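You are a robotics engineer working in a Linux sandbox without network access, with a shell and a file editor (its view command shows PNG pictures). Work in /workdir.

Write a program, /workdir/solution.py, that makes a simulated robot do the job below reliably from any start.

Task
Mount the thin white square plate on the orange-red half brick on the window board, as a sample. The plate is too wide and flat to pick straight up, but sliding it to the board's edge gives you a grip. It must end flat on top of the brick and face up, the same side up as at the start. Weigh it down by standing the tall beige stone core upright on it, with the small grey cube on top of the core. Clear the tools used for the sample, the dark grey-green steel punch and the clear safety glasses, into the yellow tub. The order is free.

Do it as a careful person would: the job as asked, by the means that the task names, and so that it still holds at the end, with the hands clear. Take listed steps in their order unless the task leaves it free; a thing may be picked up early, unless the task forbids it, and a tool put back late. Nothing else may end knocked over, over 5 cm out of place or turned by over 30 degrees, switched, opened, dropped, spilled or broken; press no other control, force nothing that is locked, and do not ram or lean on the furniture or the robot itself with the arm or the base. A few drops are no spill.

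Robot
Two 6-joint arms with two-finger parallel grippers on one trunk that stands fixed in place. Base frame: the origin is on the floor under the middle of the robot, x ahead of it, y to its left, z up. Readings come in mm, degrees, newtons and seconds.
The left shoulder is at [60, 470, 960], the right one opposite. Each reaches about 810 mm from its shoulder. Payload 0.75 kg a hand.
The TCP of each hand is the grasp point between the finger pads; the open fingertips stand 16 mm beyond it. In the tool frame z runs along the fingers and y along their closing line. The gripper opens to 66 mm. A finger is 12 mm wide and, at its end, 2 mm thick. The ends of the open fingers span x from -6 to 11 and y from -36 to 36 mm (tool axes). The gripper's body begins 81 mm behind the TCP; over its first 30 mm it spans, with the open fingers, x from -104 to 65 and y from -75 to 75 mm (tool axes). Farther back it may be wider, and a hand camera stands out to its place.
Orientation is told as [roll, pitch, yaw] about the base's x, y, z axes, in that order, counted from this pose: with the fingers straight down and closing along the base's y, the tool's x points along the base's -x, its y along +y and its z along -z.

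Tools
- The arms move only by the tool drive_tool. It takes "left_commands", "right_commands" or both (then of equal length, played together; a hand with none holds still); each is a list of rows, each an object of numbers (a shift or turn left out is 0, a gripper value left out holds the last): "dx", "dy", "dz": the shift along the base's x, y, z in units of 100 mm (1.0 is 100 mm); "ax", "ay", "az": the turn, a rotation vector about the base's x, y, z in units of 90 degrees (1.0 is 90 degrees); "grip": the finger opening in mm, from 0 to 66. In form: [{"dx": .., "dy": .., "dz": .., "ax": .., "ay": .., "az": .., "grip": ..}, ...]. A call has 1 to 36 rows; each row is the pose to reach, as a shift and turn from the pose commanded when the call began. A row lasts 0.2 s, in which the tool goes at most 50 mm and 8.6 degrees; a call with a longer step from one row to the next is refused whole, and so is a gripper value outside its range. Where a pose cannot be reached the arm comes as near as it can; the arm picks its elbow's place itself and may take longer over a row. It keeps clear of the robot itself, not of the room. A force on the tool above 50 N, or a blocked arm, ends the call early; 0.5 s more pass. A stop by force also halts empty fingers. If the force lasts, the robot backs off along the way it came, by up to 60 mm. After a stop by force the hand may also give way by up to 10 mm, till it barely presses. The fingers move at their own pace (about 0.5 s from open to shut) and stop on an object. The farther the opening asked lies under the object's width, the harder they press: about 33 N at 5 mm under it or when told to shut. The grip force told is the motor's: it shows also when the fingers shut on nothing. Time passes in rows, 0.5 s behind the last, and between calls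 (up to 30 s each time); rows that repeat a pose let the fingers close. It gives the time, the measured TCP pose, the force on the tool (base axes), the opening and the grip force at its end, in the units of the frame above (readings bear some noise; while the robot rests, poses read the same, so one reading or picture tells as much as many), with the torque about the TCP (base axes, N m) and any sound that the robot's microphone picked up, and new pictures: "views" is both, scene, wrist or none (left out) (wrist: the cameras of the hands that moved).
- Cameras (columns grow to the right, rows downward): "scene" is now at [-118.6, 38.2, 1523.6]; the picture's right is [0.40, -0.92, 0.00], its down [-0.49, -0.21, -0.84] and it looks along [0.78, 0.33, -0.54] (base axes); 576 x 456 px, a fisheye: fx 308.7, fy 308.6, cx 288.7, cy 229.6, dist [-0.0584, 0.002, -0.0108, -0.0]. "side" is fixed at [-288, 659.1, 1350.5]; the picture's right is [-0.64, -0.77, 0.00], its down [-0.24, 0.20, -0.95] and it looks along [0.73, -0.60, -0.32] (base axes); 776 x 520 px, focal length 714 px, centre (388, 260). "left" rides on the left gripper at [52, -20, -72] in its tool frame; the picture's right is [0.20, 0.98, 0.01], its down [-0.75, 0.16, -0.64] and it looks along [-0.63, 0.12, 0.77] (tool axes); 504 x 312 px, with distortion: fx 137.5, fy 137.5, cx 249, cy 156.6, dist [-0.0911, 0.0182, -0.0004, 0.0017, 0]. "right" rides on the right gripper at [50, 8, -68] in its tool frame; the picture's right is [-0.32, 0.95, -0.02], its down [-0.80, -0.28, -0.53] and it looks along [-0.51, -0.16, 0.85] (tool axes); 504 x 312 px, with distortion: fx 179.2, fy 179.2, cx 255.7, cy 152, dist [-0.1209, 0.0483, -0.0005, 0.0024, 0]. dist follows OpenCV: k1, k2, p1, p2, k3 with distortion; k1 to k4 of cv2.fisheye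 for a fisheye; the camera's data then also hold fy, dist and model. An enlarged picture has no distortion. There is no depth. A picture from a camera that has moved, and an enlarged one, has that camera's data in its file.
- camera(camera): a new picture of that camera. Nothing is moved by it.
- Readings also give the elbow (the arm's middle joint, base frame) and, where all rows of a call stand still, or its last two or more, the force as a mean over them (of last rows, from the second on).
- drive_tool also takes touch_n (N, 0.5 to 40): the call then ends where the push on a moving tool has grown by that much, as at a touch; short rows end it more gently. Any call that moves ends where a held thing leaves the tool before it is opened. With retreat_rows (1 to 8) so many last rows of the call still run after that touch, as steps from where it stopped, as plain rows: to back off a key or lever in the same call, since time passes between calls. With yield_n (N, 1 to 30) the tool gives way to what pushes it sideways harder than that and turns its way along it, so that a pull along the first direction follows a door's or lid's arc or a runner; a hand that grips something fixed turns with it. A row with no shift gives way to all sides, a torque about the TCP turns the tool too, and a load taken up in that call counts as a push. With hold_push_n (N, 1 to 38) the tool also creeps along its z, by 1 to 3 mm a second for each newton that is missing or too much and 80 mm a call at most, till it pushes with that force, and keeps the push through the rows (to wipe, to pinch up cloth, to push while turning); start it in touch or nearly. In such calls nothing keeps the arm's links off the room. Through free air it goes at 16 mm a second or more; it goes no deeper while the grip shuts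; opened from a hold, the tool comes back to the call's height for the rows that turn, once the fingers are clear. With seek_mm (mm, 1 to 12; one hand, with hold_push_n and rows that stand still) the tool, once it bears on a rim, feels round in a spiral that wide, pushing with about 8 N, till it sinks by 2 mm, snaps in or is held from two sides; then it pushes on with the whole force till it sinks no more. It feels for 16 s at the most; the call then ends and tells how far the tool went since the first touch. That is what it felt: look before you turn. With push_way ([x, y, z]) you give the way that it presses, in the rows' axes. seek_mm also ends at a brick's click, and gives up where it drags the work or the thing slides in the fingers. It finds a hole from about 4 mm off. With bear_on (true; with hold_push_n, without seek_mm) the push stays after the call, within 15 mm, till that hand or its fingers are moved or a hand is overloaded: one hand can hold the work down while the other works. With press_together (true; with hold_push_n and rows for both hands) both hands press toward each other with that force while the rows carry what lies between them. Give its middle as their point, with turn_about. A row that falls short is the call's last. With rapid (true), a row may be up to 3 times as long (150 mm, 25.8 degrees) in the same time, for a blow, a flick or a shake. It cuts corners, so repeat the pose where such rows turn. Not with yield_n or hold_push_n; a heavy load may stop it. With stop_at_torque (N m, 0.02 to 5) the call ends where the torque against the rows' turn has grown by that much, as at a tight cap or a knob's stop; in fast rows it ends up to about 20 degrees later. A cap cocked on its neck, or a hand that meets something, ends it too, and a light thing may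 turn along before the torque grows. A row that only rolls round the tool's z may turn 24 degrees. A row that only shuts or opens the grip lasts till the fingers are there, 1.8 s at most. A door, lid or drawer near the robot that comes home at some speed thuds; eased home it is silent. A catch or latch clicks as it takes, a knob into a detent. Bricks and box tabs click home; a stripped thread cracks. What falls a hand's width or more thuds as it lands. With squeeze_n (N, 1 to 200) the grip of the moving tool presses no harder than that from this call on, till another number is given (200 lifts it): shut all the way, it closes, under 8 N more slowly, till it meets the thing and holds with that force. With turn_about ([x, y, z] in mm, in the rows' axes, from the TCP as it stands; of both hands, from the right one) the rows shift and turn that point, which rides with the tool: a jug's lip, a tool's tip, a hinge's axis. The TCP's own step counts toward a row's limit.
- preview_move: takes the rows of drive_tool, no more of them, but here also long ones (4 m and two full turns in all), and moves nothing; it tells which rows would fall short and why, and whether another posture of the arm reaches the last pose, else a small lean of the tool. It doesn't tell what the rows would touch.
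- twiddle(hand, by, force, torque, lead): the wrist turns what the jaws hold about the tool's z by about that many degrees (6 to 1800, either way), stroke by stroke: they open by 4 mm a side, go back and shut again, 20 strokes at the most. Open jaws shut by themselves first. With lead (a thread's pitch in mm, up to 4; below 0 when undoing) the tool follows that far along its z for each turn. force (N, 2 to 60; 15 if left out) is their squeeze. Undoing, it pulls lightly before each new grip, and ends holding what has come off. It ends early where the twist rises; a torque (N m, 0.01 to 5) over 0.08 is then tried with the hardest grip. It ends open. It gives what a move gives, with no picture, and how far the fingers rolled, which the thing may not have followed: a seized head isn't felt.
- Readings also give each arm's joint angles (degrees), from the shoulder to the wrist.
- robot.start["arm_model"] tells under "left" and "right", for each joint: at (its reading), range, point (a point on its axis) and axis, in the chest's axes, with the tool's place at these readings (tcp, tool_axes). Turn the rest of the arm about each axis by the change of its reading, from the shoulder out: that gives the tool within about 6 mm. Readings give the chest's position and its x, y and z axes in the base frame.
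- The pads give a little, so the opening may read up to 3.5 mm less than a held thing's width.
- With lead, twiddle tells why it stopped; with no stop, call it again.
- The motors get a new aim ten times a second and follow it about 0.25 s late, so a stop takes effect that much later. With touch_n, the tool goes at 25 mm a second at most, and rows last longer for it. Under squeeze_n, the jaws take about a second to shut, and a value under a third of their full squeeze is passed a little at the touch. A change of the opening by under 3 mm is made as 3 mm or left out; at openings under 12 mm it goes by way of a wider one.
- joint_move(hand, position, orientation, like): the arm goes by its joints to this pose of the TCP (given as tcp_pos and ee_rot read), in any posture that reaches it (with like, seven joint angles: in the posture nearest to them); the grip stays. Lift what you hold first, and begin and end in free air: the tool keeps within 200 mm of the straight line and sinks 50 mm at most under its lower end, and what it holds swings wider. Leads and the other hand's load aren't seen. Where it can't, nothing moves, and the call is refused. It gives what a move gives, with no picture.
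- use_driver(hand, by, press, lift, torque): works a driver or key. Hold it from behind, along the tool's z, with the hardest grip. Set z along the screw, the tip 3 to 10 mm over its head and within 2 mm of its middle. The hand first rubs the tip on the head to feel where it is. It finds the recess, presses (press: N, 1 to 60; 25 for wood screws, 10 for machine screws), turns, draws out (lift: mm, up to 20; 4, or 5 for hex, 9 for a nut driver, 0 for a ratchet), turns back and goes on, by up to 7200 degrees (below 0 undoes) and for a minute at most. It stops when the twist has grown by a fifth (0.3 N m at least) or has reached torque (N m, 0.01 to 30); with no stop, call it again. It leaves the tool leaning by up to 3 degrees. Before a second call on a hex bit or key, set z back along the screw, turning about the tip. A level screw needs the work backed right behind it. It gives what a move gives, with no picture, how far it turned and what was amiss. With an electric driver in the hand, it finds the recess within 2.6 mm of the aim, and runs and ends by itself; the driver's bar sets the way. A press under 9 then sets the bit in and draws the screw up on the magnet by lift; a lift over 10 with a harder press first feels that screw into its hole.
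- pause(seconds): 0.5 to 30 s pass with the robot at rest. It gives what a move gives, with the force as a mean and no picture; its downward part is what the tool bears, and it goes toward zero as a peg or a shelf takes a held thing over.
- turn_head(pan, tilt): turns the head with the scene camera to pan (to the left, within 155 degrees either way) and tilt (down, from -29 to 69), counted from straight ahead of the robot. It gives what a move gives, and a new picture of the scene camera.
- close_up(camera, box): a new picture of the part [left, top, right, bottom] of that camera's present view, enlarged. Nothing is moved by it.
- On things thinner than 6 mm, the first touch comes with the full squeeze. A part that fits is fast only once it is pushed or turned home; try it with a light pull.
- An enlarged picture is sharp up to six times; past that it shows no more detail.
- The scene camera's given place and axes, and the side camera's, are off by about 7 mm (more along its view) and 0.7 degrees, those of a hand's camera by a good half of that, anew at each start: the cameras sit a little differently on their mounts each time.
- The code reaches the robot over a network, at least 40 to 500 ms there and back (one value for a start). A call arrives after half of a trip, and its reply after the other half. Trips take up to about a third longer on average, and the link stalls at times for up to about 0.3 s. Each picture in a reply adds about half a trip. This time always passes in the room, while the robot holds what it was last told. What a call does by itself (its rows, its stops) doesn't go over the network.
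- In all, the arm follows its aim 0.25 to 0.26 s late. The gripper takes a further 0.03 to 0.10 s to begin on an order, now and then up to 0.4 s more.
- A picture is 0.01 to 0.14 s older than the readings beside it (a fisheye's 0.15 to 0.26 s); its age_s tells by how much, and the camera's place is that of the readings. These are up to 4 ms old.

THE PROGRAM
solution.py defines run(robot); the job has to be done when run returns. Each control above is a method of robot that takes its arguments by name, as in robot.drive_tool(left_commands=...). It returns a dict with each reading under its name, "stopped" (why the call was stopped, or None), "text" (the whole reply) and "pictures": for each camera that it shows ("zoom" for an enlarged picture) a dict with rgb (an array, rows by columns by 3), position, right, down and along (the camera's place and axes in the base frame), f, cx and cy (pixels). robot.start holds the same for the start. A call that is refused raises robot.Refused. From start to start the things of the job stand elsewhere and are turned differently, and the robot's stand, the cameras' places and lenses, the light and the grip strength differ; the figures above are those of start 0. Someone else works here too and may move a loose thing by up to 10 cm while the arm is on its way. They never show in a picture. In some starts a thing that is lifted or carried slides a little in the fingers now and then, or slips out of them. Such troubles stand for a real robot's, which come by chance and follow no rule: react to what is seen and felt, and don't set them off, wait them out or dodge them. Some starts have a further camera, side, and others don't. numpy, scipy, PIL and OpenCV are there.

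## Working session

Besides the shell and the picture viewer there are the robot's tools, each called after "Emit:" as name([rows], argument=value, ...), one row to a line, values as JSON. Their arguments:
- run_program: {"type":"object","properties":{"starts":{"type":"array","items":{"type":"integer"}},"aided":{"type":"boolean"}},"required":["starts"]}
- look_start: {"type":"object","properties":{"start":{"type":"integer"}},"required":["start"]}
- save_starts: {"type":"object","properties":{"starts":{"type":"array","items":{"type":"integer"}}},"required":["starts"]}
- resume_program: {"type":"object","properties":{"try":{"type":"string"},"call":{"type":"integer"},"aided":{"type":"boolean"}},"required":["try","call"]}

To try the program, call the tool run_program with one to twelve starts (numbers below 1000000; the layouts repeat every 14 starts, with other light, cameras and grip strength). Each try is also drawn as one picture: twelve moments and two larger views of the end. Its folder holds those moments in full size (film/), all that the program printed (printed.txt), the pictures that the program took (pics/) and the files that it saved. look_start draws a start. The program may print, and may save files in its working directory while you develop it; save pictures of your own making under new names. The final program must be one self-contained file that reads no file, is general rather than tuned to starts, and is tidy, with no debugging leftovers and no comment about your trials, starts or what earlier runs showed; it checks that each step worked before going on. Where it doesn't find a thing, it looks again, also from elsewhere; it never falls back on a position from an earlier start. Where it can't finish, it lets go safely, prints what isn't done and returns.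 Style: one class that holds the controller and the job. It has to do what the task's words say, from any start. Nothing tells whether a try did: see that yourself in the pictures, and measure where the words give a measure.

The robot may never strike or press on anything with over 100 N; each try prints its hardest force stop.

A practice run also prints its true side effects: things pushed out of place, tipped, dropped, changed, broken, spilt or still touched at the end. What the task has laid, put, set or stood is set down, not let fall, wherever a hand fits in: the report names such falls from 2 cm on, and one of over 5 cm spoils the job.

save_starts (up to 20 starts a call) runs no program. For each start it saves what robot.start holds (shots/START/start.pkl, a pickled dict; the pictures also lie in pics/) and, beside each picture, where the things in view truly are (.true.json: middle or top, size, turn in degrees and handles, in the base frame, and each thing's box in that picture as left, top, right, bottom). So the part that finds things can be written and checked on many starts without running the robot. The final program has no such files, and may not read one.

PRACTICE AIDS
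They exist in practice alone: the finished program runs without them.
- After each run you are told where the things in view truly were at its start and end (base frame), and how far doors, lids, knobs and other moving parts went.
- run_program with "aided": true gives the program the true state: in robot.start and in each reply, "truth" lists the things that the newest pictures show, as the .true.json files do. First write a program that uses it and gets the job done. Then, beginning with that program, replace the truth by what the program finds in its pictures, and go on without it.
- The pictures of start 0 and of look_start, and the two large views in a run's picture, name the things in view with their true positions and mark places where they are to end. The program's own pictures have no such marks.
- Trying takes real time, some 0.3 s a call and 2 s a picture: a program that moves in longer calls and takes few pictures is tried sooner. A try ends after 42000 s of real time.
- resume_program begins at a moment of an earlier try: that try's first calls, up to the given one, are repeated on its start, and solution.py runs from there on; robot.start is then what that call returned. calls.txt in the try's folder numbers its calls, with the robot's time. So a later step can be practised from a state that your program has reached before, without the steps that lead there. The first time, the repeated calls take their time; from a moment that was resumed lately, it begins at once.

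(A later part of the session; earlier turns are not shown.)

Emit:
run_program(starts=[56,57,58,59,60,61,62,63,64,65,66,67], aided=false)

```text
start 56: the program ran to its end; ended at 778 s after 339 calls; force stops 0; side effects: none; picture: runs/028_start56/film.png
truly, at the start (base frame, mm): safety glasses middle [344.0, 154.0, 880.0], turned 96.0 degrees; rinsing tub middle [445.0, 423.0, 926.0], turned 28.0 degrees; masonry punch middle [404.0, 220.0, 871.0], turned -83.0 degrees; blank face plate middle [518.0, 65.0, 865.0], turned -113.0 degrees; half brick middle [387.0, -49.0, 892.0], turned 11.0 degrees; stone core middle [559.0, -54.0, 933.0], turned 47.0 degrees; cement mortar cube middle [481.0, 289.0, 881.0], turned 73.0 degrees
truly, at the end (base frame, mm): safety glasses middle [422.0, 396.0, 931.0], turned -67.0 degrees; rinsing tub middle [446.0, 422.0, 926.0], turned 29.0 degrees; masonry punch middle [448.0, 415.0, 935.0], turned -40.0 degrees; blank face plate middle [436.0, -23.0, 927.0], turned -118.0 degrees; half brick middle [436.0, -25.0, 892.0], turned 12.0 degrees; stone core middle [437.0, -23.0, 1004.0], turned 10.0 degrees; cement mortar cube middle [431.0, -19.0, 1097.0], turned -50.0 degrees; yellow card middle [314.0, 513.0, 862.0], its own corners [[286.0, 537.0, 861.0], [293.0, 483.0, 861.0], [342.0, 489.0, 861.0], [336.0, 543.0, 861.0]], 100% lying open; laser level middle [384.0, 657.0, 981.0], turned -97.0 degrees; offcut of red cord middle [323.0, 763.0, 866.0]
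truly, parts that move: laser level head turns from 0 (shut) to 360 (open) degrees: 0 at the start, 0 to 0 on the way, 0 at the end; laser level power button slides from 0 (shut) to 3 (open) mm: -0 at the start, -0 to -0 on the way, -0 at the end; front window left casement turns from 0 (shut) to 75 (open) degrees: 0 at the start, 0 to 0 on the way, 0 at the end; front window right casement turns from 0 (shut) to 75 (open) degrees: 0 at the start, 0 to 0 on the way, 0 at the end
Setback: something has been moved
The job is done.

start 57: the program ran to its end; ended at 957 s after 420 calls; force stops 0; side effects: none; picture: runs/028_start57/film.png
truly, at the start (base frame, mm): safety glasses middle [396.0, 186.0, 884.0], turned 80.0 degrees; rinsing tub middle [529.0, 323.0, 930.0], turned -107.0 degrees; masonry punch middle [452.0, 172.0, 876.0], turned -92.0 degrees; blank face plate middle [405.0, 6.0, 870.0], turned 151.0 degrees; half brick middle [401.0, -122.0, 896.0], turned -1.0 degrees; stone core middle [521.0, -89.0, 938.0], turned -143.0 degrees; cement mortar cube middle [557.0, 64.0, 885.0], turned -24.0 degrees; scrap of red barrier tape middle [494.0, -219.0, 871.0], its own corners [[413.0, -211.0, 865.0], [425.0, -261.0, 869.0], [574.0, -227.0, 868.0], [563.0, -179.0, 865.0]], 81% lying open
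truly, at the end (base frame, mm): safety glasses middle [537.0, 296.0, 935.0], turned -174.0 degrees; rinsing tub middle [521.0, 327.0, 930.0], turned -105.0 degrees; masonry punch middle [537.0, 333.0, 944.0], turned -155.0 degrees; blank face plate middle [406.0, -123.0, 932.0], turned 131.0 degrees; half brick middle [401.0, -122.0, 896.0], turned -1.0 degrees; stone core middle [405.0, -122.0, 1009.0], turned 168.0 degrees; cement mortar cube middle [402.0, -118.0, 1101.0], turned -59.0 degrees; yellow card middle [414.0, 468.0, 866.0], its own corners [[390.0, 496.0, 865.0], [388.0, 441.0, 865.0], [438.0, 440.0, 865.0], [440.0, 495.0, 866.0]], 100% lying open; laser level middle [503.0, 601.0, 986.0], turned -105.0 degrees
truly, parts that move: laser level head turns from 0 (shut) to 360 (open) degrees: 0 at the start, 0 to 0 on the way, 0 at the end; laser level power button slides from 0 (shut) to 3 (open) mm: -0 at the start, -0 to -0 on the way, -0 at the end; front window left casement turns from 0 (shut) to 75 (open) degrees: 0 at the start, 0 to 0 on the way, 0 at the end; front window right casement turns from 0 (shut) to 75 (open) degrees: 0 at the start, 0 to 0 on the way, 0 at the end
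Setback: lost sight of the punch
Setback: the left arm was stopped: stopped in row 8 (left hand): the held thing left the tool; the commanded pose is now the measured one
The job is done.

start 58: the program ran to its end; ended at 839 s after 328 calls; force stops 0; side effects: none; picture: runs/028_start58/film.png
truly, at the start (base frame, mm): safety glasses middle [384.0, 218.0, 876.0], turned -112.0 degrees; rinsing tub middle [515.0, 309.0, 922.0], turned -99.0 degrees; masonry punch middle [428.0, 149.0, 867.0], turned -112.0 degrees; blank face plate middle [489.0, -25.0, 862.0], turned -85.0 degrees; half brick middle [368.0, -117.0, 888.0], turned 167.0 degrees; stone core middle [475.0, -135.0, 929.0], turned -166.0 degrees; cement mortar cube middle [554.0, 79.0, 877.0], turned 101.0 degrees; scrap of red barrier tape middle [446.0, -229.0, 863.0], its own corners [[366.0, -217.0, 857.0], [375.0, -268.0, 861.0], [525.0, -242.0, 859.0], [518.0, -193.0, 857.0]], 81% lying open; yellow card middle [408.0, 461.0, 858.0], its own corners [[385.0, 490.0, 857.0], [381.0, 436.0, 857.0], [431.0, 432.0, 857.0], [435.0, 486.0, 857.0]], 100% lying open
truly, at the end (base frame, mm): safety glasses middle [489.0, 289.0, 927.0], turned -66.0 degrees; rinsing tub middle [513.0, 307.0, 922.0], turned -98.0 degrees; masonry punch middle [517.0, 303.0, 931.0], turned -59.0 degrees; blank face plate middle [372.0, -117.0, 923.0], turned -82.0 degrees; half brick middle [368.0, -117.0, 888.0], turned 167.0 degrees; stone core middle [372.0, -119.0, 1001.0], turned -171.0 degrees; cement mortar cube middle [366.0, -114.0, 1093.0], turned 29.0 degrees; yellow card middle [408.0, 461.0, 858.0], its own corners [[385.0, 490.0, 857.0], [381.0, 436.0, 857.0], [431.0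, 432.0, 857.0], [435.0, 486.0, 857.0]], 100% lying open; laser level middle [505.0, 588.0, 978.0], turned -109.0 degrees
truly, parts that move: laser level head turns from 0 (shut) to 360 (open) degrees: 0 at the start, 0 to 0 on the way, 0 at the end; laser level power button slides from 0 (shut) to 3 (open) mm: -0 at the start, -0 to -0 on the way, -0 at the end; front window left casement turns from 0 (shut) to 75 (open) degrees: 0 at the start, 0 to 0 on the way, 0 at the end; front window right casement turns from 0 (shut) to 75 (open) degrees: 0 at the start, 0 to 0 on the way, 0 at the end
The job is done.

start 59: the program ran to its end; ended at 865 s after 339 calls; force stops 0; side effects: none; picture: runs/028_start59/film.png
truly, at the start (base frame, mm): safety glasses middle [314.0, 172.0, 893.0], turned 91.0 degrees; rinsing tub middle [406.0, 395.0, 939.0], turned 3.0 degrees; masonry punch middle [371.0, 212.0, 884.0], turned 87.0 degrees; blank face plate middle [327.0, 18.0, 878.0], turned -112.0 degrees; half brick middle [294.0, -121.0, 905.0], turned 82.0 degrees; stone core middle [448.0, -110.0, 946.0], turned 95.0 degrees; cement mortar cube middle [483.0, 123.0, 894.0], turned 103.0 degrees; yellow card middle [324.0, 476.0, 875.0], its own corners [[300.0, 504.0, 874.0], [298.0, 449.0, 874.0], [347.0, 447.0, 874.0], [350.0, 502.0, 874.0]], 100% lying open; long batten middle [182.0, -1026.0, 987.0], turned -92.0 degrees; laser level head middle [419.0, 606.0, 1029.0], turned to 0.0 degrees (shut 0.0, open 360.0)
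truly, at the end (base frame, mm): safety glasses middle [439.0, 372.0, 944.0], turned -147.0 degrees; rinsing tub middle [409.0, 389.0, 939.0], turned 5.0 degrees; masonry punch middle [413.0, 393.0, 947.0], turned 52.0 degrees; blank face plate middle [299.0, -120.0, 940.0], turned -140.0 degrees; half brick middle [294.0, -121.0, 905.0], turned 82.0 degrees; stone core middle [296.0, -121.0, 1017.0], turned 108.0 degrees; cement mortar cube middle [297.0, -117.0, 1110.0], turned 20.0 degrees; yellow card middle [324.0, 476.0, 875.0], its own corners [[300.0, 504.0, 874.0], [298.0, 449.0, 874.0], [347.0, 447.0, 874.0], [350.0, 502.0, 874.0]], 100% lying open; laser level middle [415.0, 607.0, 994.0], turned -106.0 degrees; scrap of red barrier tape middle [392.0, -212.0, 879.0], its own corners [[312.0, -204.0, 874.0], [323.0, -254.0, 878.0], [472.0, -222.0, 876.0], [462.0, -173.0, 874.0]], 81% lying open; offcut of red cord middle [423.0, 703.0, 879.0]
truly, parts that move: laser level head turns from 0 (shut) to 360 (open) degrees: 0 at the start, 0 to 0 on the way, 0 at the end; laser level power button slides from 0 (shut) to 3 (open) mm: -0 at the start, -0 to -0 on the way, -0 at the end; front window right casement turns from 0 (shut) to 75 (open) degrees: 0 at the start, 0 to 0 on the way, 0 at the end; front window left casement turns from 0 (shut) to 75 (open) degrees: 0 at the start, 0 to 0 on the way, 0 at the end
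The job is done.

start 60: the program ran to its end; ended at 799 s after 331 calls; force stops 0; side effects: none; picture: runs/028_start60/film.png
truly, at the start (base frame, mm): safety glasses middle [393.0, 236.0, 892.0], turned 96.0 degrees; rinsing tub middle [518.0, 343.0, 938.0], turned -98.0 degrees; masonry punch middle [466.0, 181.0, 883.0], turned -71.0 degrees; blank face plate middle [457.0, 22.0, 877.0], turned 90.0 degrees; half brick middle [387.0, -102.0, 904.0], turned -87.0 degrees; stone core middle [505.0, -76.0, 945.0], turned 25.0 degrees; cement mortar cube middle [561.0, 205.0, 893.0], turned -90.0 degrees; long batten middle [272.0, -1017.0, 985.0], turned -92.0 degrees
truly, at the end (base frame, mm): safety glasses middle [485.0, 332.0, 943.0], turned 101.0 degrees; rinsing tub middle [515.0, 347.0, 938.0], turned -99.0 degrees; masonry punch middle [518.0, 343.0, 946.0], turned -70.0 degrees; blank face plate middle [387.0, -101.0, 939.0], turned 68.0 degrees; half brick middle [387.0, -102.0, 904.0], turned -87.0 degrees; stone core middle [385.0, -99.0, 1016.0], turned -23.0 degrees; cement mortar cube middle [386.0, -106.0, 1109.0], turned -157.0 degrees; yellow card middle [402.0, 485.0, 874.0], its own corners [[378.0, 513.0, 873.0], [376.0, 458.0, 873.0], [426.0, 457.0, 873.0], [428.0, 512.0, 873.0]], 100% lying open; laser level head middle [497.0, 616.0, 1028.0], turned to 0.0 degrees (shut 0.0, open 360.0); laser level middle [492.0, 617.0, 993.0], turned -106.0 degrees
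truly, parts that move: laser level head turns from 0 (shut) to 360 (open) degrees: 0 at the start, 0 to 0 on the way, 0 at the end; laser level power button slides from 0 (shut) to 3 (open) mm: -0 at the start, -0 to -0 on the way, -0 at the end; front window right casement turns from 0 (shut) to 75 (open) degrees: 0 at the start, 0 to 0 on the way, 0 at the end; front window left casement turns from 0 (shut) to 75 (open) degrees: 0 at the start, 0 to 0 on the way, 0 at the end
The job is done.

start 61: the program ran to its end; ended at 793 s after 340 calls; force stops 0; side effects: none; picture: runs/028_start61/film.png
truly, at the start (base frame, mm): safety glasses middle [285.0, 139.0, 889.0], turned -90.0 degrees; rinsing tub middle [403.0, 314.0, 936.0], turned -96.0 degrees; masonry punch middle [349.0, 145.0, 881.0], turned -91.0 degrees; blank face plate middle [411.0, -14.0, 875.0], turned -158.0 degrees; half brick middle [327.0, -129.0, 901.0], turned -177.0 degrees; stone core middle [416.0, -133.0, 943.0], turned -8.0 degrees; cement mortar cube middle [430.0, 83.0, 890.0], turned -95.0 degrees; front window right casement middle [591.0, -7.0, 1452.0], turned to 0.0 degrees (shut 0.0, open 75.0)
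truly, at the end (base frame, mm): safety glasses middle [374.0, 303.0, 940.0], turned -63.0 degrees; rinsing tub middle [402.0, 315.0, 936.0], turned -97.0 degrees; masonry punch middle [406.0, 311.0, 944.0], turned -59.0 degrees; blank face plate middle [329.0, -129.0, 937.0], turned -169.0 degrees; half brick middle [327.0, -129.0, 901.0], turned -177.0 degrees; stone core middle [327.0, -128.0, 1014.0], turned 0.0 degrees; cement mortar cube middle [325.0, -127.0, 1107.0], turned -158.0 degrees; laser level power button middle [285.0, 594.0, 912.0], slid to -0.0 (shut 0.0, open 3.0); laser level middle [351.0, 580.0, 991.0], turned -101.0 degrees; yellow card middle [272.0, 441.0, 871.0], its own corners [[246.0, 468.0, 871.0], [248.0, 413.0, 871.0], [298.0, 415.0, 871.0], [296.0, 470.0, 871.0]], 100% lying open; offcut of red cord middle [324.0, 697.0, 875.0]; scrap of red barrier tape middle [399.0, -238.0, 876.0], its own corners [[318.0, -236.0, 871.0], [333.0, -285.0, 875.0], [479.0, -241.0, 873.0], [465.0, -193.0, 871.0]], 81% lying open
truly, parts that move: front window right casement turns from 0 (shut) to 75 (open) degrees: 0 at the start, 0 to 0 on the way, 0 at the end; laser level head turns from 0 (shut) to 360 (open) degrees: 0 at the start, 0 to 0 on the way, 0 at the end; laser level power button slides from 0 (shut) to 3 (open) mm: -0 at the start, -0 to -0 on the way, -0 at the end; front window left casement turns from 0 (shut) to 75 (open) degrees: 0 at the start, 0 to 0 on the way, 0 at the end
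The job is done.

start 62: the program ran to its end; ended at 838 s after 331 calls; force stops 0; side effects: none; picture: runs/028_start62/film.png
truly, at the start (base frame, mm): safety glasses middle [286.0, 203.0, 884.0], turned -87.0 degrees; rinsing tub middle [402.0, 402.0, 930.0], turned 82.0 degrees; masonry punch middle [370.0, 221.0, 875.0], turned -82.0 degrees; blank face plate middle [365.0, 51.0, 870.0], turned 76.0 degrees; half brick middle [350.0, -81.0, 896.0], turned -55.0 degrees; stone core middle [477.0, -25.0, 938.0], turned -134.0 degrees; cement mortar cube middle [473.0, 127.0, 885.0], turned -126.0 degrees; long batten middle [302.0, -1007.0, 978.0], turned -85.0 degrees; front window right casement middle [595.0, 64.0, 1447.0], turned to 0.0 degrees (shut 0.0, open 75.0); yellow card middle [260.0, 501.0, 866.0], its own corners [[232.0, 526.0, 865.0], [237.0, 471.0, 865.0], [287.0, 475.0, 865.0], [282.0, 530.0, 865.0]], 100% lying open
truly, at the end (base frame, mm): safety glasses middle [426.0, 371.0, 935.0], turned 43.0 degrees; rinsing tub middle [408.0, 398.0, 930.0], turned 83.0 degrees; masonry punch middle [410.0, 404.0, 939.0], turned 41.0 degrees; blank face plate middle [352.0, -82.0, 932.0], turned 66.0 degrees; half brick middle [350.0, -81.0, 896.0], turned -55.0 degrees; stone core middle [350.0, -80.0, 1009.0], turned 172.0 degrees; cement mortar cube middle [344.0, -74.0, 1101.0], turned -163.0 degrees; yellow card middle [260.0, 501.0, 866.0], its own corners [[232.0, 526.0, 865.0], [237.0, 471.0, 865.0], [287.0, 475.0, 865.0], [282.0, 530.0, 865.0]], 100% lying open; laser level middle [334.0, 642.0, 986.0], turned -99.0 degrees; offcut of red cord middle [297.0, 759.0, 870.0]
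truly, parts that move: front window right casement turns from 0 (shut) to 75 (open) degrees: 0 at the start, 0 to 0 on the way, 0 at the end; laser level head turns from 0 (shut) to 360 (open) degrees: 0 at the start, 0 to 0 on the way, 0 at the end; laser level power button slides from 0 (shut) to 3 (open) mm: -0 at the start, -0 to -0 on the way, -0 at the end; front window left casement turns from 0 (shut) to 75 (open) degrees: 0 at the start, 0 to 0 on the way, 0 at the end
The job is done.

start 63: the program ran to its end; ended at 794 s after 333 calls; force stops 0; side effects: none; picture: runs/028_start63/film.png
truly, at the start (base frame, mm): safety glasses middle [343.0, 227.0, 892.0], turned 74.0 degrees; rinsing tub middle [472.0, 443.0, 938.0], turned -93.0 degrees; masonry punch middle [413.0, 261.0, 883.0], turned -90.0 degrees; blank face plate middle [481.0, 97.0, 878.0], turned 76.0 degrees; half brick middle [342.0, -30.0, 904.0], turned -2.0 degrees; stone core middle [482.0, 6.0, 945.0], turned 104.0 degrees; cement mortar cube middle [528.0, 245.0, 893.0], turned 173.0 degrees; yellow card middle [363.0, 559.0, 874.0], its own corners [[339.0, 588.0, 873.0], [337.0, 533.0, 873.0], [387.0, 531.0, 873.0], [389.0, 586.0, 873.0]], 100% lying open; scrap of red barrier tape middle [434.0, -128.0, 879.0], its own corners [[353.0, -120.0, 873.0], [364.0, -170.0, 877.0], [513.0, -138.0, 875.0], [504.0, -89.0, 873.0]], 81% lying open
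truly, at the end (base frame, mm): safety glasses middle [445.0, 420.0, 943.0], turned 127.0 degrees; rinsing tub middle [473.0, 441.0, 938.0], turned -94.0 degrees; masonry punch middle [479.0, 438.0, 947.0], turned -50.0 degrees; blank face plate middle [345.0, -30.0, 939.0], turned 26.0 degrees; half brick middle [342.0, -30.0, 904.0], turned -2.0 degrees; stone core middle [341.0, -33.0, 1017.0], turned 56.0 degrees; cement mortar cube middle [337.0, -32.0, 1109.0], turned 119.0 degrees; yellow card middle [363.0, 559.0, 874.0], its own corners [[339.0, 588.0, 873.0], [337.0, 533.0, 873.0], [387.0, 531.0, 873.0], [389.0, 586.0, 873.0]], 100% lying open; laser level head middle [458.0, 690.0, 1028.0], turned to 0.0 degrees (shut 0.0, open 360.0); laser level middle [453.0, 691.0, 994.0], turned -106.0 degrees
truly, parts that move: laser level head turns from 0 (shut) to 360 (open) degrees: 0 at the start, 0 to 0 on the way, 0 at the end; laser level power button slides from 0 (shut) to 3 (open) mm: -0 at the start, -0 to -0 on the way, -0 at the end; front window left casement turns from 0 (shut) to 75 (open) degrees: 0 at the start, 0 to 0 on the way, 0 at the end; front window right casement turns from 0 (shut) to 75 (open) degrees: 0 at the start, 0 to 0 on the way, 0 at the end
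The job is done.

start 64: the program ran to its end; ended at 841 s after 326 calls; force stops 1, the hardest at 50 N; side effects: none; picture: runs/028_start64/film.png
truly, at the start (base frame, mm): safety glasses middle [312.0, 450.0, 877.0], turned 97.0 degrees; rinsing tub middle [451.0, 496.0, 923.0], turned -92.0 degrees; masonry punch middle [395.0, 318.0, 868.0], turned -68.0 degrees; blank face plate middle [383.0, 144.0, 862.0], turned -90.0 degrees; half brick middle [315.0, 29.0, 889.0], turned -3.0 degrees; stone core middle [401.0, 9.0, 930.0], turned 16.0 degrees; cement mortar cube middle [516.0, 210.0, 878.0], turned -92.0 degrees; long batten middle [182.0, -881.0, 971.0], turned -93.0 degrees; front window right casement middle [618.0, 141.0, 1440.0], turned to 0.0 degrees (shut 0.0, open 75.0)
truly, at the end (base frame, mm): safety glasses middle [431.0, 468.0, 928.0], turned 136.0 degrees; rinsing tub middle [451.0, 496.0, 923.0], turned -93.0 degrees; masonry punch middle [457.0, 494.0, 931.0], turned -40.0 degrees; blank face plate middle [310.0, 23.0, 924.0], turned -132.0 degrees; half brick middle [315.0, 29.0, 889.0], turned -3.0 degrees; stone core middle [313.0, 24.0, 1001.0], turned -16.0 degrees; cement mortar cube middle [308.0, 23.0, 1094.0], turned 152.0 degrees; yellow card middle [346.0, 618.0, 859.0], its own corners [[322.0, 647.0, 858.0], [319.0, 592.0, 858.0], [369.0, 590.0, 858.0], [372.0, 645.0, 858.0]], 100% lying open; laser level middle [439.0, 749.0, 978.0], turned -107.0 degrees
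truly, parts that move: front window right casement turns from 0 (shut) to 75 (open) degrees: 0 at the start, 0 to 0 on the way, 0 at the end; laser level head turns from 0 (shut) to 360 (open) degrees: 0 at the start, 0 to 0 on the way, 0 at the end; laser level power button slides from 0 (shut) to 3 (open) mm: -0 at the start, -0 to -0 on the way, -0 at the end; front window left casement turns from 0 (shut) to 75 (open) degrees: 0 at the start, 0 to 0 on the way, 0 at the end
Setback: something has been moved
Setback: the left arm was stopped: stopped in row 7 (left hand): the force on the tool passed its limit at 50 N (the readings are from after the stop); the commanded pose is now the measured one
Setback: the left arm was stopped: stopped in row 12 (left hand): the held thing left the tool; the commanded pose is now the measured one
The job is done.

start 65: the program ran to its end; ended at 884 s after 368 calls; force stops 0; side effects: none; picture: runs/028_start65/film.png
truly, at the start (base frame, mm): safety glasses middle [390.0, 250.0, 887.0], turned -81.0 degrees; rinsing tub middle [466.0, 430.0, 934.0], turned 19.0 degrees; masonry punch middle [451.0, 244.0, 879.0], turned -94.0 degrees; blank face plate middle [432.0, 59.0, 873.0], turned 109.0 degrees; half brick middle [426.0, -73.0, 899.0], turned 6.0 degrees; stone core middle [558.0, 11.0, 941.0], turned 61.0 degrees; cement mortar cube middle [530.0, 188.0, 888.0], turned 104.0 degrees; yellow card middle [363.0, 514.0, 869.0], its own corners [[336.0, 539.0, 869.0], [341.0, 484.0, 869.0], [391.0, 489.0, 869.0], [385.0, 544.0, 869.0]], 100% lying open
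truly, at the end (base frame, mm): safety glasses middle [500.0, 406.0, 938.0], turned 38.0 degrees; rinsing tub middle [473.0, 426.0, 934.0], turned 21.0 degrees; masonry punch middle [476.0, 430.0, 942.0], turned 48.0 degrees; blank face plate middle [429.0, -71.0, 935.0], turned 114.0 degrees; half brick middle [426.0, -73.0, 899.0], turned 6.0 degrees; stone core middle [432.0, -72.0, 1012.0], turned 74.0 degrees; cement mortar cube middle [429.0, -70.0, 1105.0], turned 39.0 degrees; yellow card middle [363.0, 514.0, 869.0], its own corners [[336.0, 539.0, 869.0], [341.0, 484.0, 869.0], [391.0, 489.0, 869.0], [385.0, 544.0, 869.0]], 100% lying open; laser level middle [434.0, 657.0, 989.0], turned -98.0 degrees; offcut of red cord middle [368.0, 741.0, 873.0]
truly, parts that move: laser level head turns from 0 (shut) to 360 (open) degrees: 0 at the start, 0 to 0 on the way, 0 at the end; laser level power button slides from 0 (shut) to 3 (open) mm: -0 at the start, -0 to -0 on the way, -0 at the end; front window right casement turns from 0 (shut) to 75 (open) degrees: 0 at the start, 0 to 0 on the way, 0 at the end; front window left casement turns from 0 (shut) to 75 (open) degrees: 0 at the start, 0 to 0 on the way, 0 at the end
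Setback: the left arm was stopped: stopped in row 14 (left hand): the held thing left the tool; the commanded pose is now the measured one
The job is done.

start 66: the program ran to its end; ended at 870 s after 334 calls; force stops 0; side effects: none; picture: runs/028_start66/film.png
truly, at the start (base frame, mm): safety glasses middle [352.0, 98.0, 878.0], turned -90.0 degrees; rinsing tub middle [466.0, 304.0, 924.0], turned -167.0 degrees; masonry punch middle [414.0, 131.0, 869.0], turned -84.0 degrees; blank face plate middle [331.0, -41.0, 864.0], turned 158.0 degrees; half brick middle [339.0, -148.0, 890.0], turned 87.0 degrees; stone core middle [456.0, -32.0, 931.0], turned 6.0 degrees; cement mortar cube middle [507.0, 134.0, 879.0], turned -159.0 degrees; yellow card middle [351.0, 434.0, 860.0], its own corners [[328.0, 463.0, 859.0], [324.0, 408.0, 859.0], [374.0, 404.0, 859.0], [378.0, 459.0, 859.0]], 100% lying open
truly, at the end (base frame, mm): safety glasses middle [437.0, 326.0, 929.0], turned -122.0 degrees; rinsing tub middle [466.0, 307.0, 924.0], turned -170.0 degrees; masonry punch middle [471.0, 310.0, 933.0], turned 48.0 degrees; blank face plate middle [340.0, -147.0, 926.0], turned 124.0 degrees; half brick middle [339.0, -148.0, 890.0], turned 87.0 degrees; stone core middle [341.0, -148.0, 1003.0], turned 10.0 degrees; cement mortar cube middle [336.0, -142.0, 1095.0], turned 124.0 degrees; yellow card middle [351.0, 434.0, 860.0], its own corners [[328.0, 463.0, 859.0], [324.0, 408.0, 859.0], [374.0, 404.0, 859.0], [378.0, 459.0, 859.0]], 100% lying open; laser level middle [446.0, 562.0, 980.0], turned -108.0 degrees; scrap of red barrier tape middle [398.0, -256.0, 865.0], its own corners [[318.0, -245.0, 859.0],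 [327.0, -295.0, 863.0], [477.0, -268.0, 861.0], [469.0, -219.0, 859.0]], 81% lying open; offcut of red cord middle [435.0, 665.0, 864.0]
truly, parts that move: laser level head turns from 0 (shut) to 360 (open) degrees: 0 at the start, 0 to 0 on the way, 0 at the end; laser level power button slides from 0 (shut) to 3 (open) mm: -0 at the start, -0 to -0 on the way, -0 at the end; front window left casement turns from 0 (shut) to 75 (open) degrees: 0 at the start, 0 to 0 on the way, 0 at the end; front window right casement turns from 0 (shut) to 75 (open) degrees: 0 at the start, 0 to 0 on the way, 0 at the end
The job is done.

start 67: the program ran to its end; ended at 864 s after 341 calls; force stops 0; side effects: none; picture: runs/028_start67/film.png
truly, at the start (base frame, mm): safety glasses middle [387.0, 214.0, 881.0], turned -96.0 degrees; rinsing tub middle [507.0, 363.0, 927.0], turned -88.0 degrees; masonry punch middle [471.0, 137.0, 872.0], turned 84.0 degrees; blank face plate middle [526.0, -28.0, 866.0], turned 109.0 degrees; half brick middle [391.0, -89.0, 893.0], turned -110.0 degrees; stone core middle [549.0, -125.0, 934.0], turned -117.0 degrees; cement mortar cube middle [550.0, 83.0, 882.0], turned 172.0 degrees; long batten middle [227.0, -1020.0, 974.0], turned -94.0 degrees
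truly, at the end (base frame, mm): safety glasses middle [528.0, 323.0, 932.0], turned 21.0 degrees; rinsing tub middle [512.0, 355.0, 927.0], turned -85.0 degrees; masonry punch middle [517.0, 358.0, 935.0], turned 34.0 degrees; blank face plate middle [387.0, -90.0, 928.0], turned 118.0 degrees; half brick middle [392.0, -89.0, 893.0], turned -110.0 degrees; stone core middle [389.0, -88.0, 1005.0], turned -152.0 degrees; cement mortar cube middle [382.0, -84.0, 1098.0], turned 121.0 degrees; yellow card middle [419.0, 476.0, 863.0], its own corners [[396.0, 505.0, 862.0], [392.0, 450.0, 862.0], [442.0, 447.0, 862.0], [446.0, 501.0, 862.0]], 100% lying open; laser level middle [514.0, 604.0, 982.0], turned -108.0 degrees
truly, parts that move: laser level head turns from 0 (shut) to 360 (open) degrees: 0 at the start, 0 to 0 on the way, 0 at the end; laser level power button slides from 0 (shut) to 3 (open) mm: -0 at the start, -0 to -0 on the way, -0 at the end; front window right casement turns from 0 (shut) to 75 (open) degrees: 0 at the start, 0 to 0 on the way, 0 at the end; front window left casement turns from 0 (shut) to 75 (open) degrees: 0 at the start, 0 to 0 on the way, 0 at the end
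The job is done.
```

View /workdir/runs/028_start64/film.png

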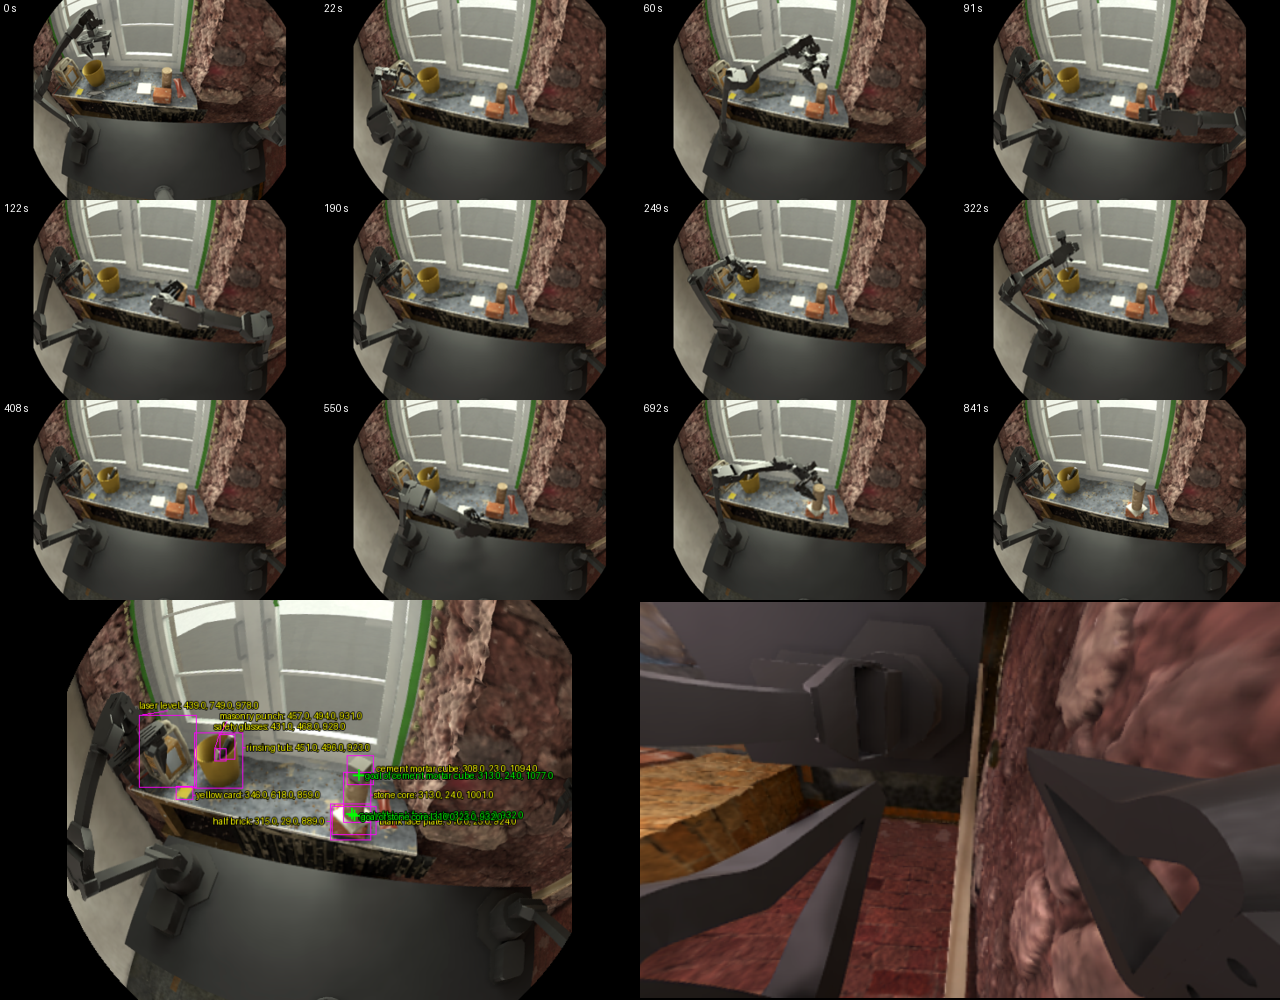

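```bash
cd /workdir; cp solution.py solution_028.py; ls runs/028_start64 runs/028_start64/film; ls runs/028_start64/pics | wc -l; grep -n -i "stop" runs/028_start{57,64,65}/calls.txt | cut -c1-260; sed -n 1,5p runs/028_start64/calls.txt | cut -c1-200
```

```text
runs/028_start64:
calls.txt
film
film.png
pics
printed.txt
solution.py

runs/028_start64/film:
00_0s.png
01_22s.png
02_60s.png
03_91s.png
04_122s.png
05_190s.png
06_249s.png
07_322s.png
08_408s.png
09_550s.png
10_692s.png
11_841s.png
216
1 2.2 s drive_tool
2 3.2 s joint_move
3 7.2 s drive_tool
4 8.9 s drive_tool
5 9.9 s joint_move
```

```bash
cd /workdir && ls runs/028_start64/pics | grep png | tr '\n' ' ' | cut -c1-2600; echo; python - <<'E'
import glob,cv2,numpy as np
rows=[]
for s in range(56,68):
    z=sorted(glob.glob(f'runs/028_start{s}/pics/*zoom*.png'))[-3:]
    ims=[cv2.resize(cv2.imread(p),(300,300),interpolation=cv2.INTER_AREA) for p in z]
    im=np.hstack(ims); cv2.putText(im,str(s),(5,22),0,0.8,(0,0,255),2); rows.append(im)
cv2.imwrite('v/end028.png',np.vstack([np.hstack(rows[i:i+2]) for i in range(0,12,2)]))
E
awk '{printf "%s:%s:%s ", $1,int($2),substr($4,1,1)}' runs/028_start64/calls.txt | cut -c1-4200
```

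```text
000_left.png 000_right.png 000_scene.png 000_side.png 009_scene.png 010_zoom.png 011_zoom.png 012_zoom.png 015_left.png 018_left.png 020_left.png 023_left.png 025_left.png 030_left.png 032_left.png 035_left.png 043_right.png 046_right.png 049_right.png 053_right.png 056_right.png 058_right.png 063_right.png 065_right.png 072_zoom.png 074_zoom.png 078_zoom.png 079_zoom.png 080_left.png 090_zoom.png 091_left.png 097_zoom.png 098_zoom.png 099_left.png 114_zoom.png 115_left.png 122_zoom.png 123_zoom.png 127_zoom.png 128_zoom.png 129_left.png 134_zoom.png 135_left.png 143_zoom.png 144_zoom.png 145_left.png 176_zoom.png 177_left.png 184_zoom.png 185_zoom.png 190_zoom.png 191_zoom.png 192_left.png 197_zoom.png 198_zoom.png 202_zoom.png 203_zoom.png 204_left.png 213_zoom.png 214_left.png 221_zoom.png 222_zoom.png 227_zoom.png 228_zoom.png 229_left.png 238_zoom.png 239_left.png 244_zoom.png 245_zoom.png 246_left.png 255_zoom.png 256_left.png 264_zoom.png 265_zoom.png 270_zoom.png 271_zoom.png 272_left.png 277_zoom.png 278_left.png 288_zoom.png 289_zoom.png 290_left.png 293_zoom.png 294_zoom.png 295_left.png 302_zoom.png 303_left.png 310_zoom.png 311_zoom.png 314_zoom.png 315_zoom.png 316_left.png 322_zoom.png 323_left.png 331_zoom.png 332_zoom.png 336_zoom.png 337_zoom.png 338_left.png 345_zoom.png 346_left.png 351_zoom.png 352_zoom.png 353_left.png 362_zoom.png 363_left.png 369_zoom.png 370_zoom.png 

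1:2:d 2:3:j 3:7:d 4:8:d 5:9:j 6:15:d 7:16:t 8:16:c 9:17:c 10:17:c 11:22:d 12:22:c 13:29:d 14:30:c 15:33:d 16:34:c 17:42:d 18:42:c 19:45:d 20:46:c 21:53:d 22:60:d 23:60:c 24:64:d 25:64:c 26:68:d 27:68:c 28:73:d 29:74:j 30:78:d 31:81:d 32:83:d 33:83:c 34:86:d 35:86:c 36:91:d 37:91:c 38:96:d 39:101:d 40:101:c 41:104:d 42:104:c 43:106:d 44:106:c 45:114:d 46:122:d 47:122:c 48:124:d 49:124:c 50:135:d 51:142:d 52:146:d 53:147:j 54:177:c 55:177:c 56:190:d 57:194:d 58:195:c 59:195:c 60:196:c 61:203:d 62:205:d 63:207:d 64:208:d 65:209:d 66:211:d 67:212:d 68:213:d 69:213:c 70:214:c 71:218:d 72:220:d 73:224:d 74:228:d 75:228:c 76:228:c 77:229:c 78:235:d 79:240:d 80:241:d 81:242:d 82:243:d 83:245:d 84:246:d 85:247:d 86:248:d 87:249:d 88:251:d 89:252:d 90:252:c 91:252:c 92:255:d 93:259:d 94:261:d 95:265:d 96:266:j 97:266:c 98:267:c 99:278:d 100:285:d 101:285:c 102:286:c 103:286:c 104:294:d 105:295:d 106:297:d 107:299:d 108:299:c 109:299:c 110:304:d 111:306:d 112:315:d 113:319:d 114:321:d 115:321:c 116:322:c 117:322:c 118:328:d 119:332:d 120:333:d 121:335:d 122:336:d 123:337:d 124:338:d 125:339:d 126:341:d 127:342:d 128:343:d 129:344:d 130:345:d 131:347:d 132:348:d 133:349:d 134:350:d 135:351:d 136:353:d 137:354:d 138:355:d 139:356:d 140:357:d 141:359:d 142:360:d 143:361:d 144:362:d 145:363:d 146:364:c 147:364:c 148:367:d 149:371:d 150:374:d 151:378:d 152:379:j 153:379:c 154:380:c 155:408:d 156:415:d 157:418:d 158:419:c 159:419:c 160:419:c 161:432:d 162:435:d 163:436:j 164:436:c 165:437:c 166:462:d 167:467:d 168:468:c 169:468:c 170:469:c 171:475:d 172:477:d 173:478:d 174:479:d 175:480:d 176:482:d 177:483:d 178:484:d 179:484:c 180:485:c 181:488:d 182:495:d 183:497:d 184:501:d 185:502:j 186:502:c 187:503:c 188:522:d 189:529:d 190:536:d 191:537:c 192:537:c 193:538:c 194:544:d 195:545:d 196:547:d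 197:548:d 198:550:d 199:551:d 200:552:d 201:553:c 202:553:c 203:556:d 204:559:d 205:562:d 206:565:d 207:565:c 208:566:c 209:566:c 210:572:d 211:574:d 212:575:d 213:576:d 214:577:d 215:578:d 216:580:d 217:580:c 218:580:c 219:584:d 220:585:d 221:588:d 222:593:d 223:601:d 224:605:d 225:606:j 226:606:c 227:606:c 228:622:d 229:630:d 230:631:d 231:631:c 232:631:c 233:632:c 234:638:d 235:640:d 236:641:d 237:643:d 238:643:c 239:644:c 240:647:d 241:650:d 242:654:d 243:656:d 244:657:j 245:658:d 246:660:d 247:663:d 248:663:c 249:663:c 250:664:c 251:672:d 252:674:d 253:674:c 254:674:c 255:675:c 256:682:d 257:683:d 258:684:d 259:686:d 260:687:d 261:688:d 262:688:c 263:689:c 264:692:d 265:695:d 266:703:d 267:705:d 268:706:j 269:706:c 270:707:c 271:722:d 272:727:d 273:727:c 274:728:c 275:728:c 276:735:d 277:736:d 278:738:d 279:739:d 280:740:c 281:740:c 282:744:d 283:747:d 284:751:d 285:752:j 286:753:d 287:758:d 288:759:j 289:759:c 290:760:c 291:775:d 292:779:d 293:780:c 294:780:c 295:781:c 296:787:d 297:789:d 298:790:d 299:791:d 300:793:d 301:795:d 302:795:c 303:795:c 304:799:d 305:802:d 306:806:d 307:810:d 308:810:c 309:811:c 310:811:c 311:818:d 312:819:d 313:820:d 314:822:d 315:823:d 316:824:d 317:825:d 318:825:c 319:826:c 320:829:d 321:832:d 322:835:d 323:839:d 324:840:j 325:840:c 326:841:c 
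```

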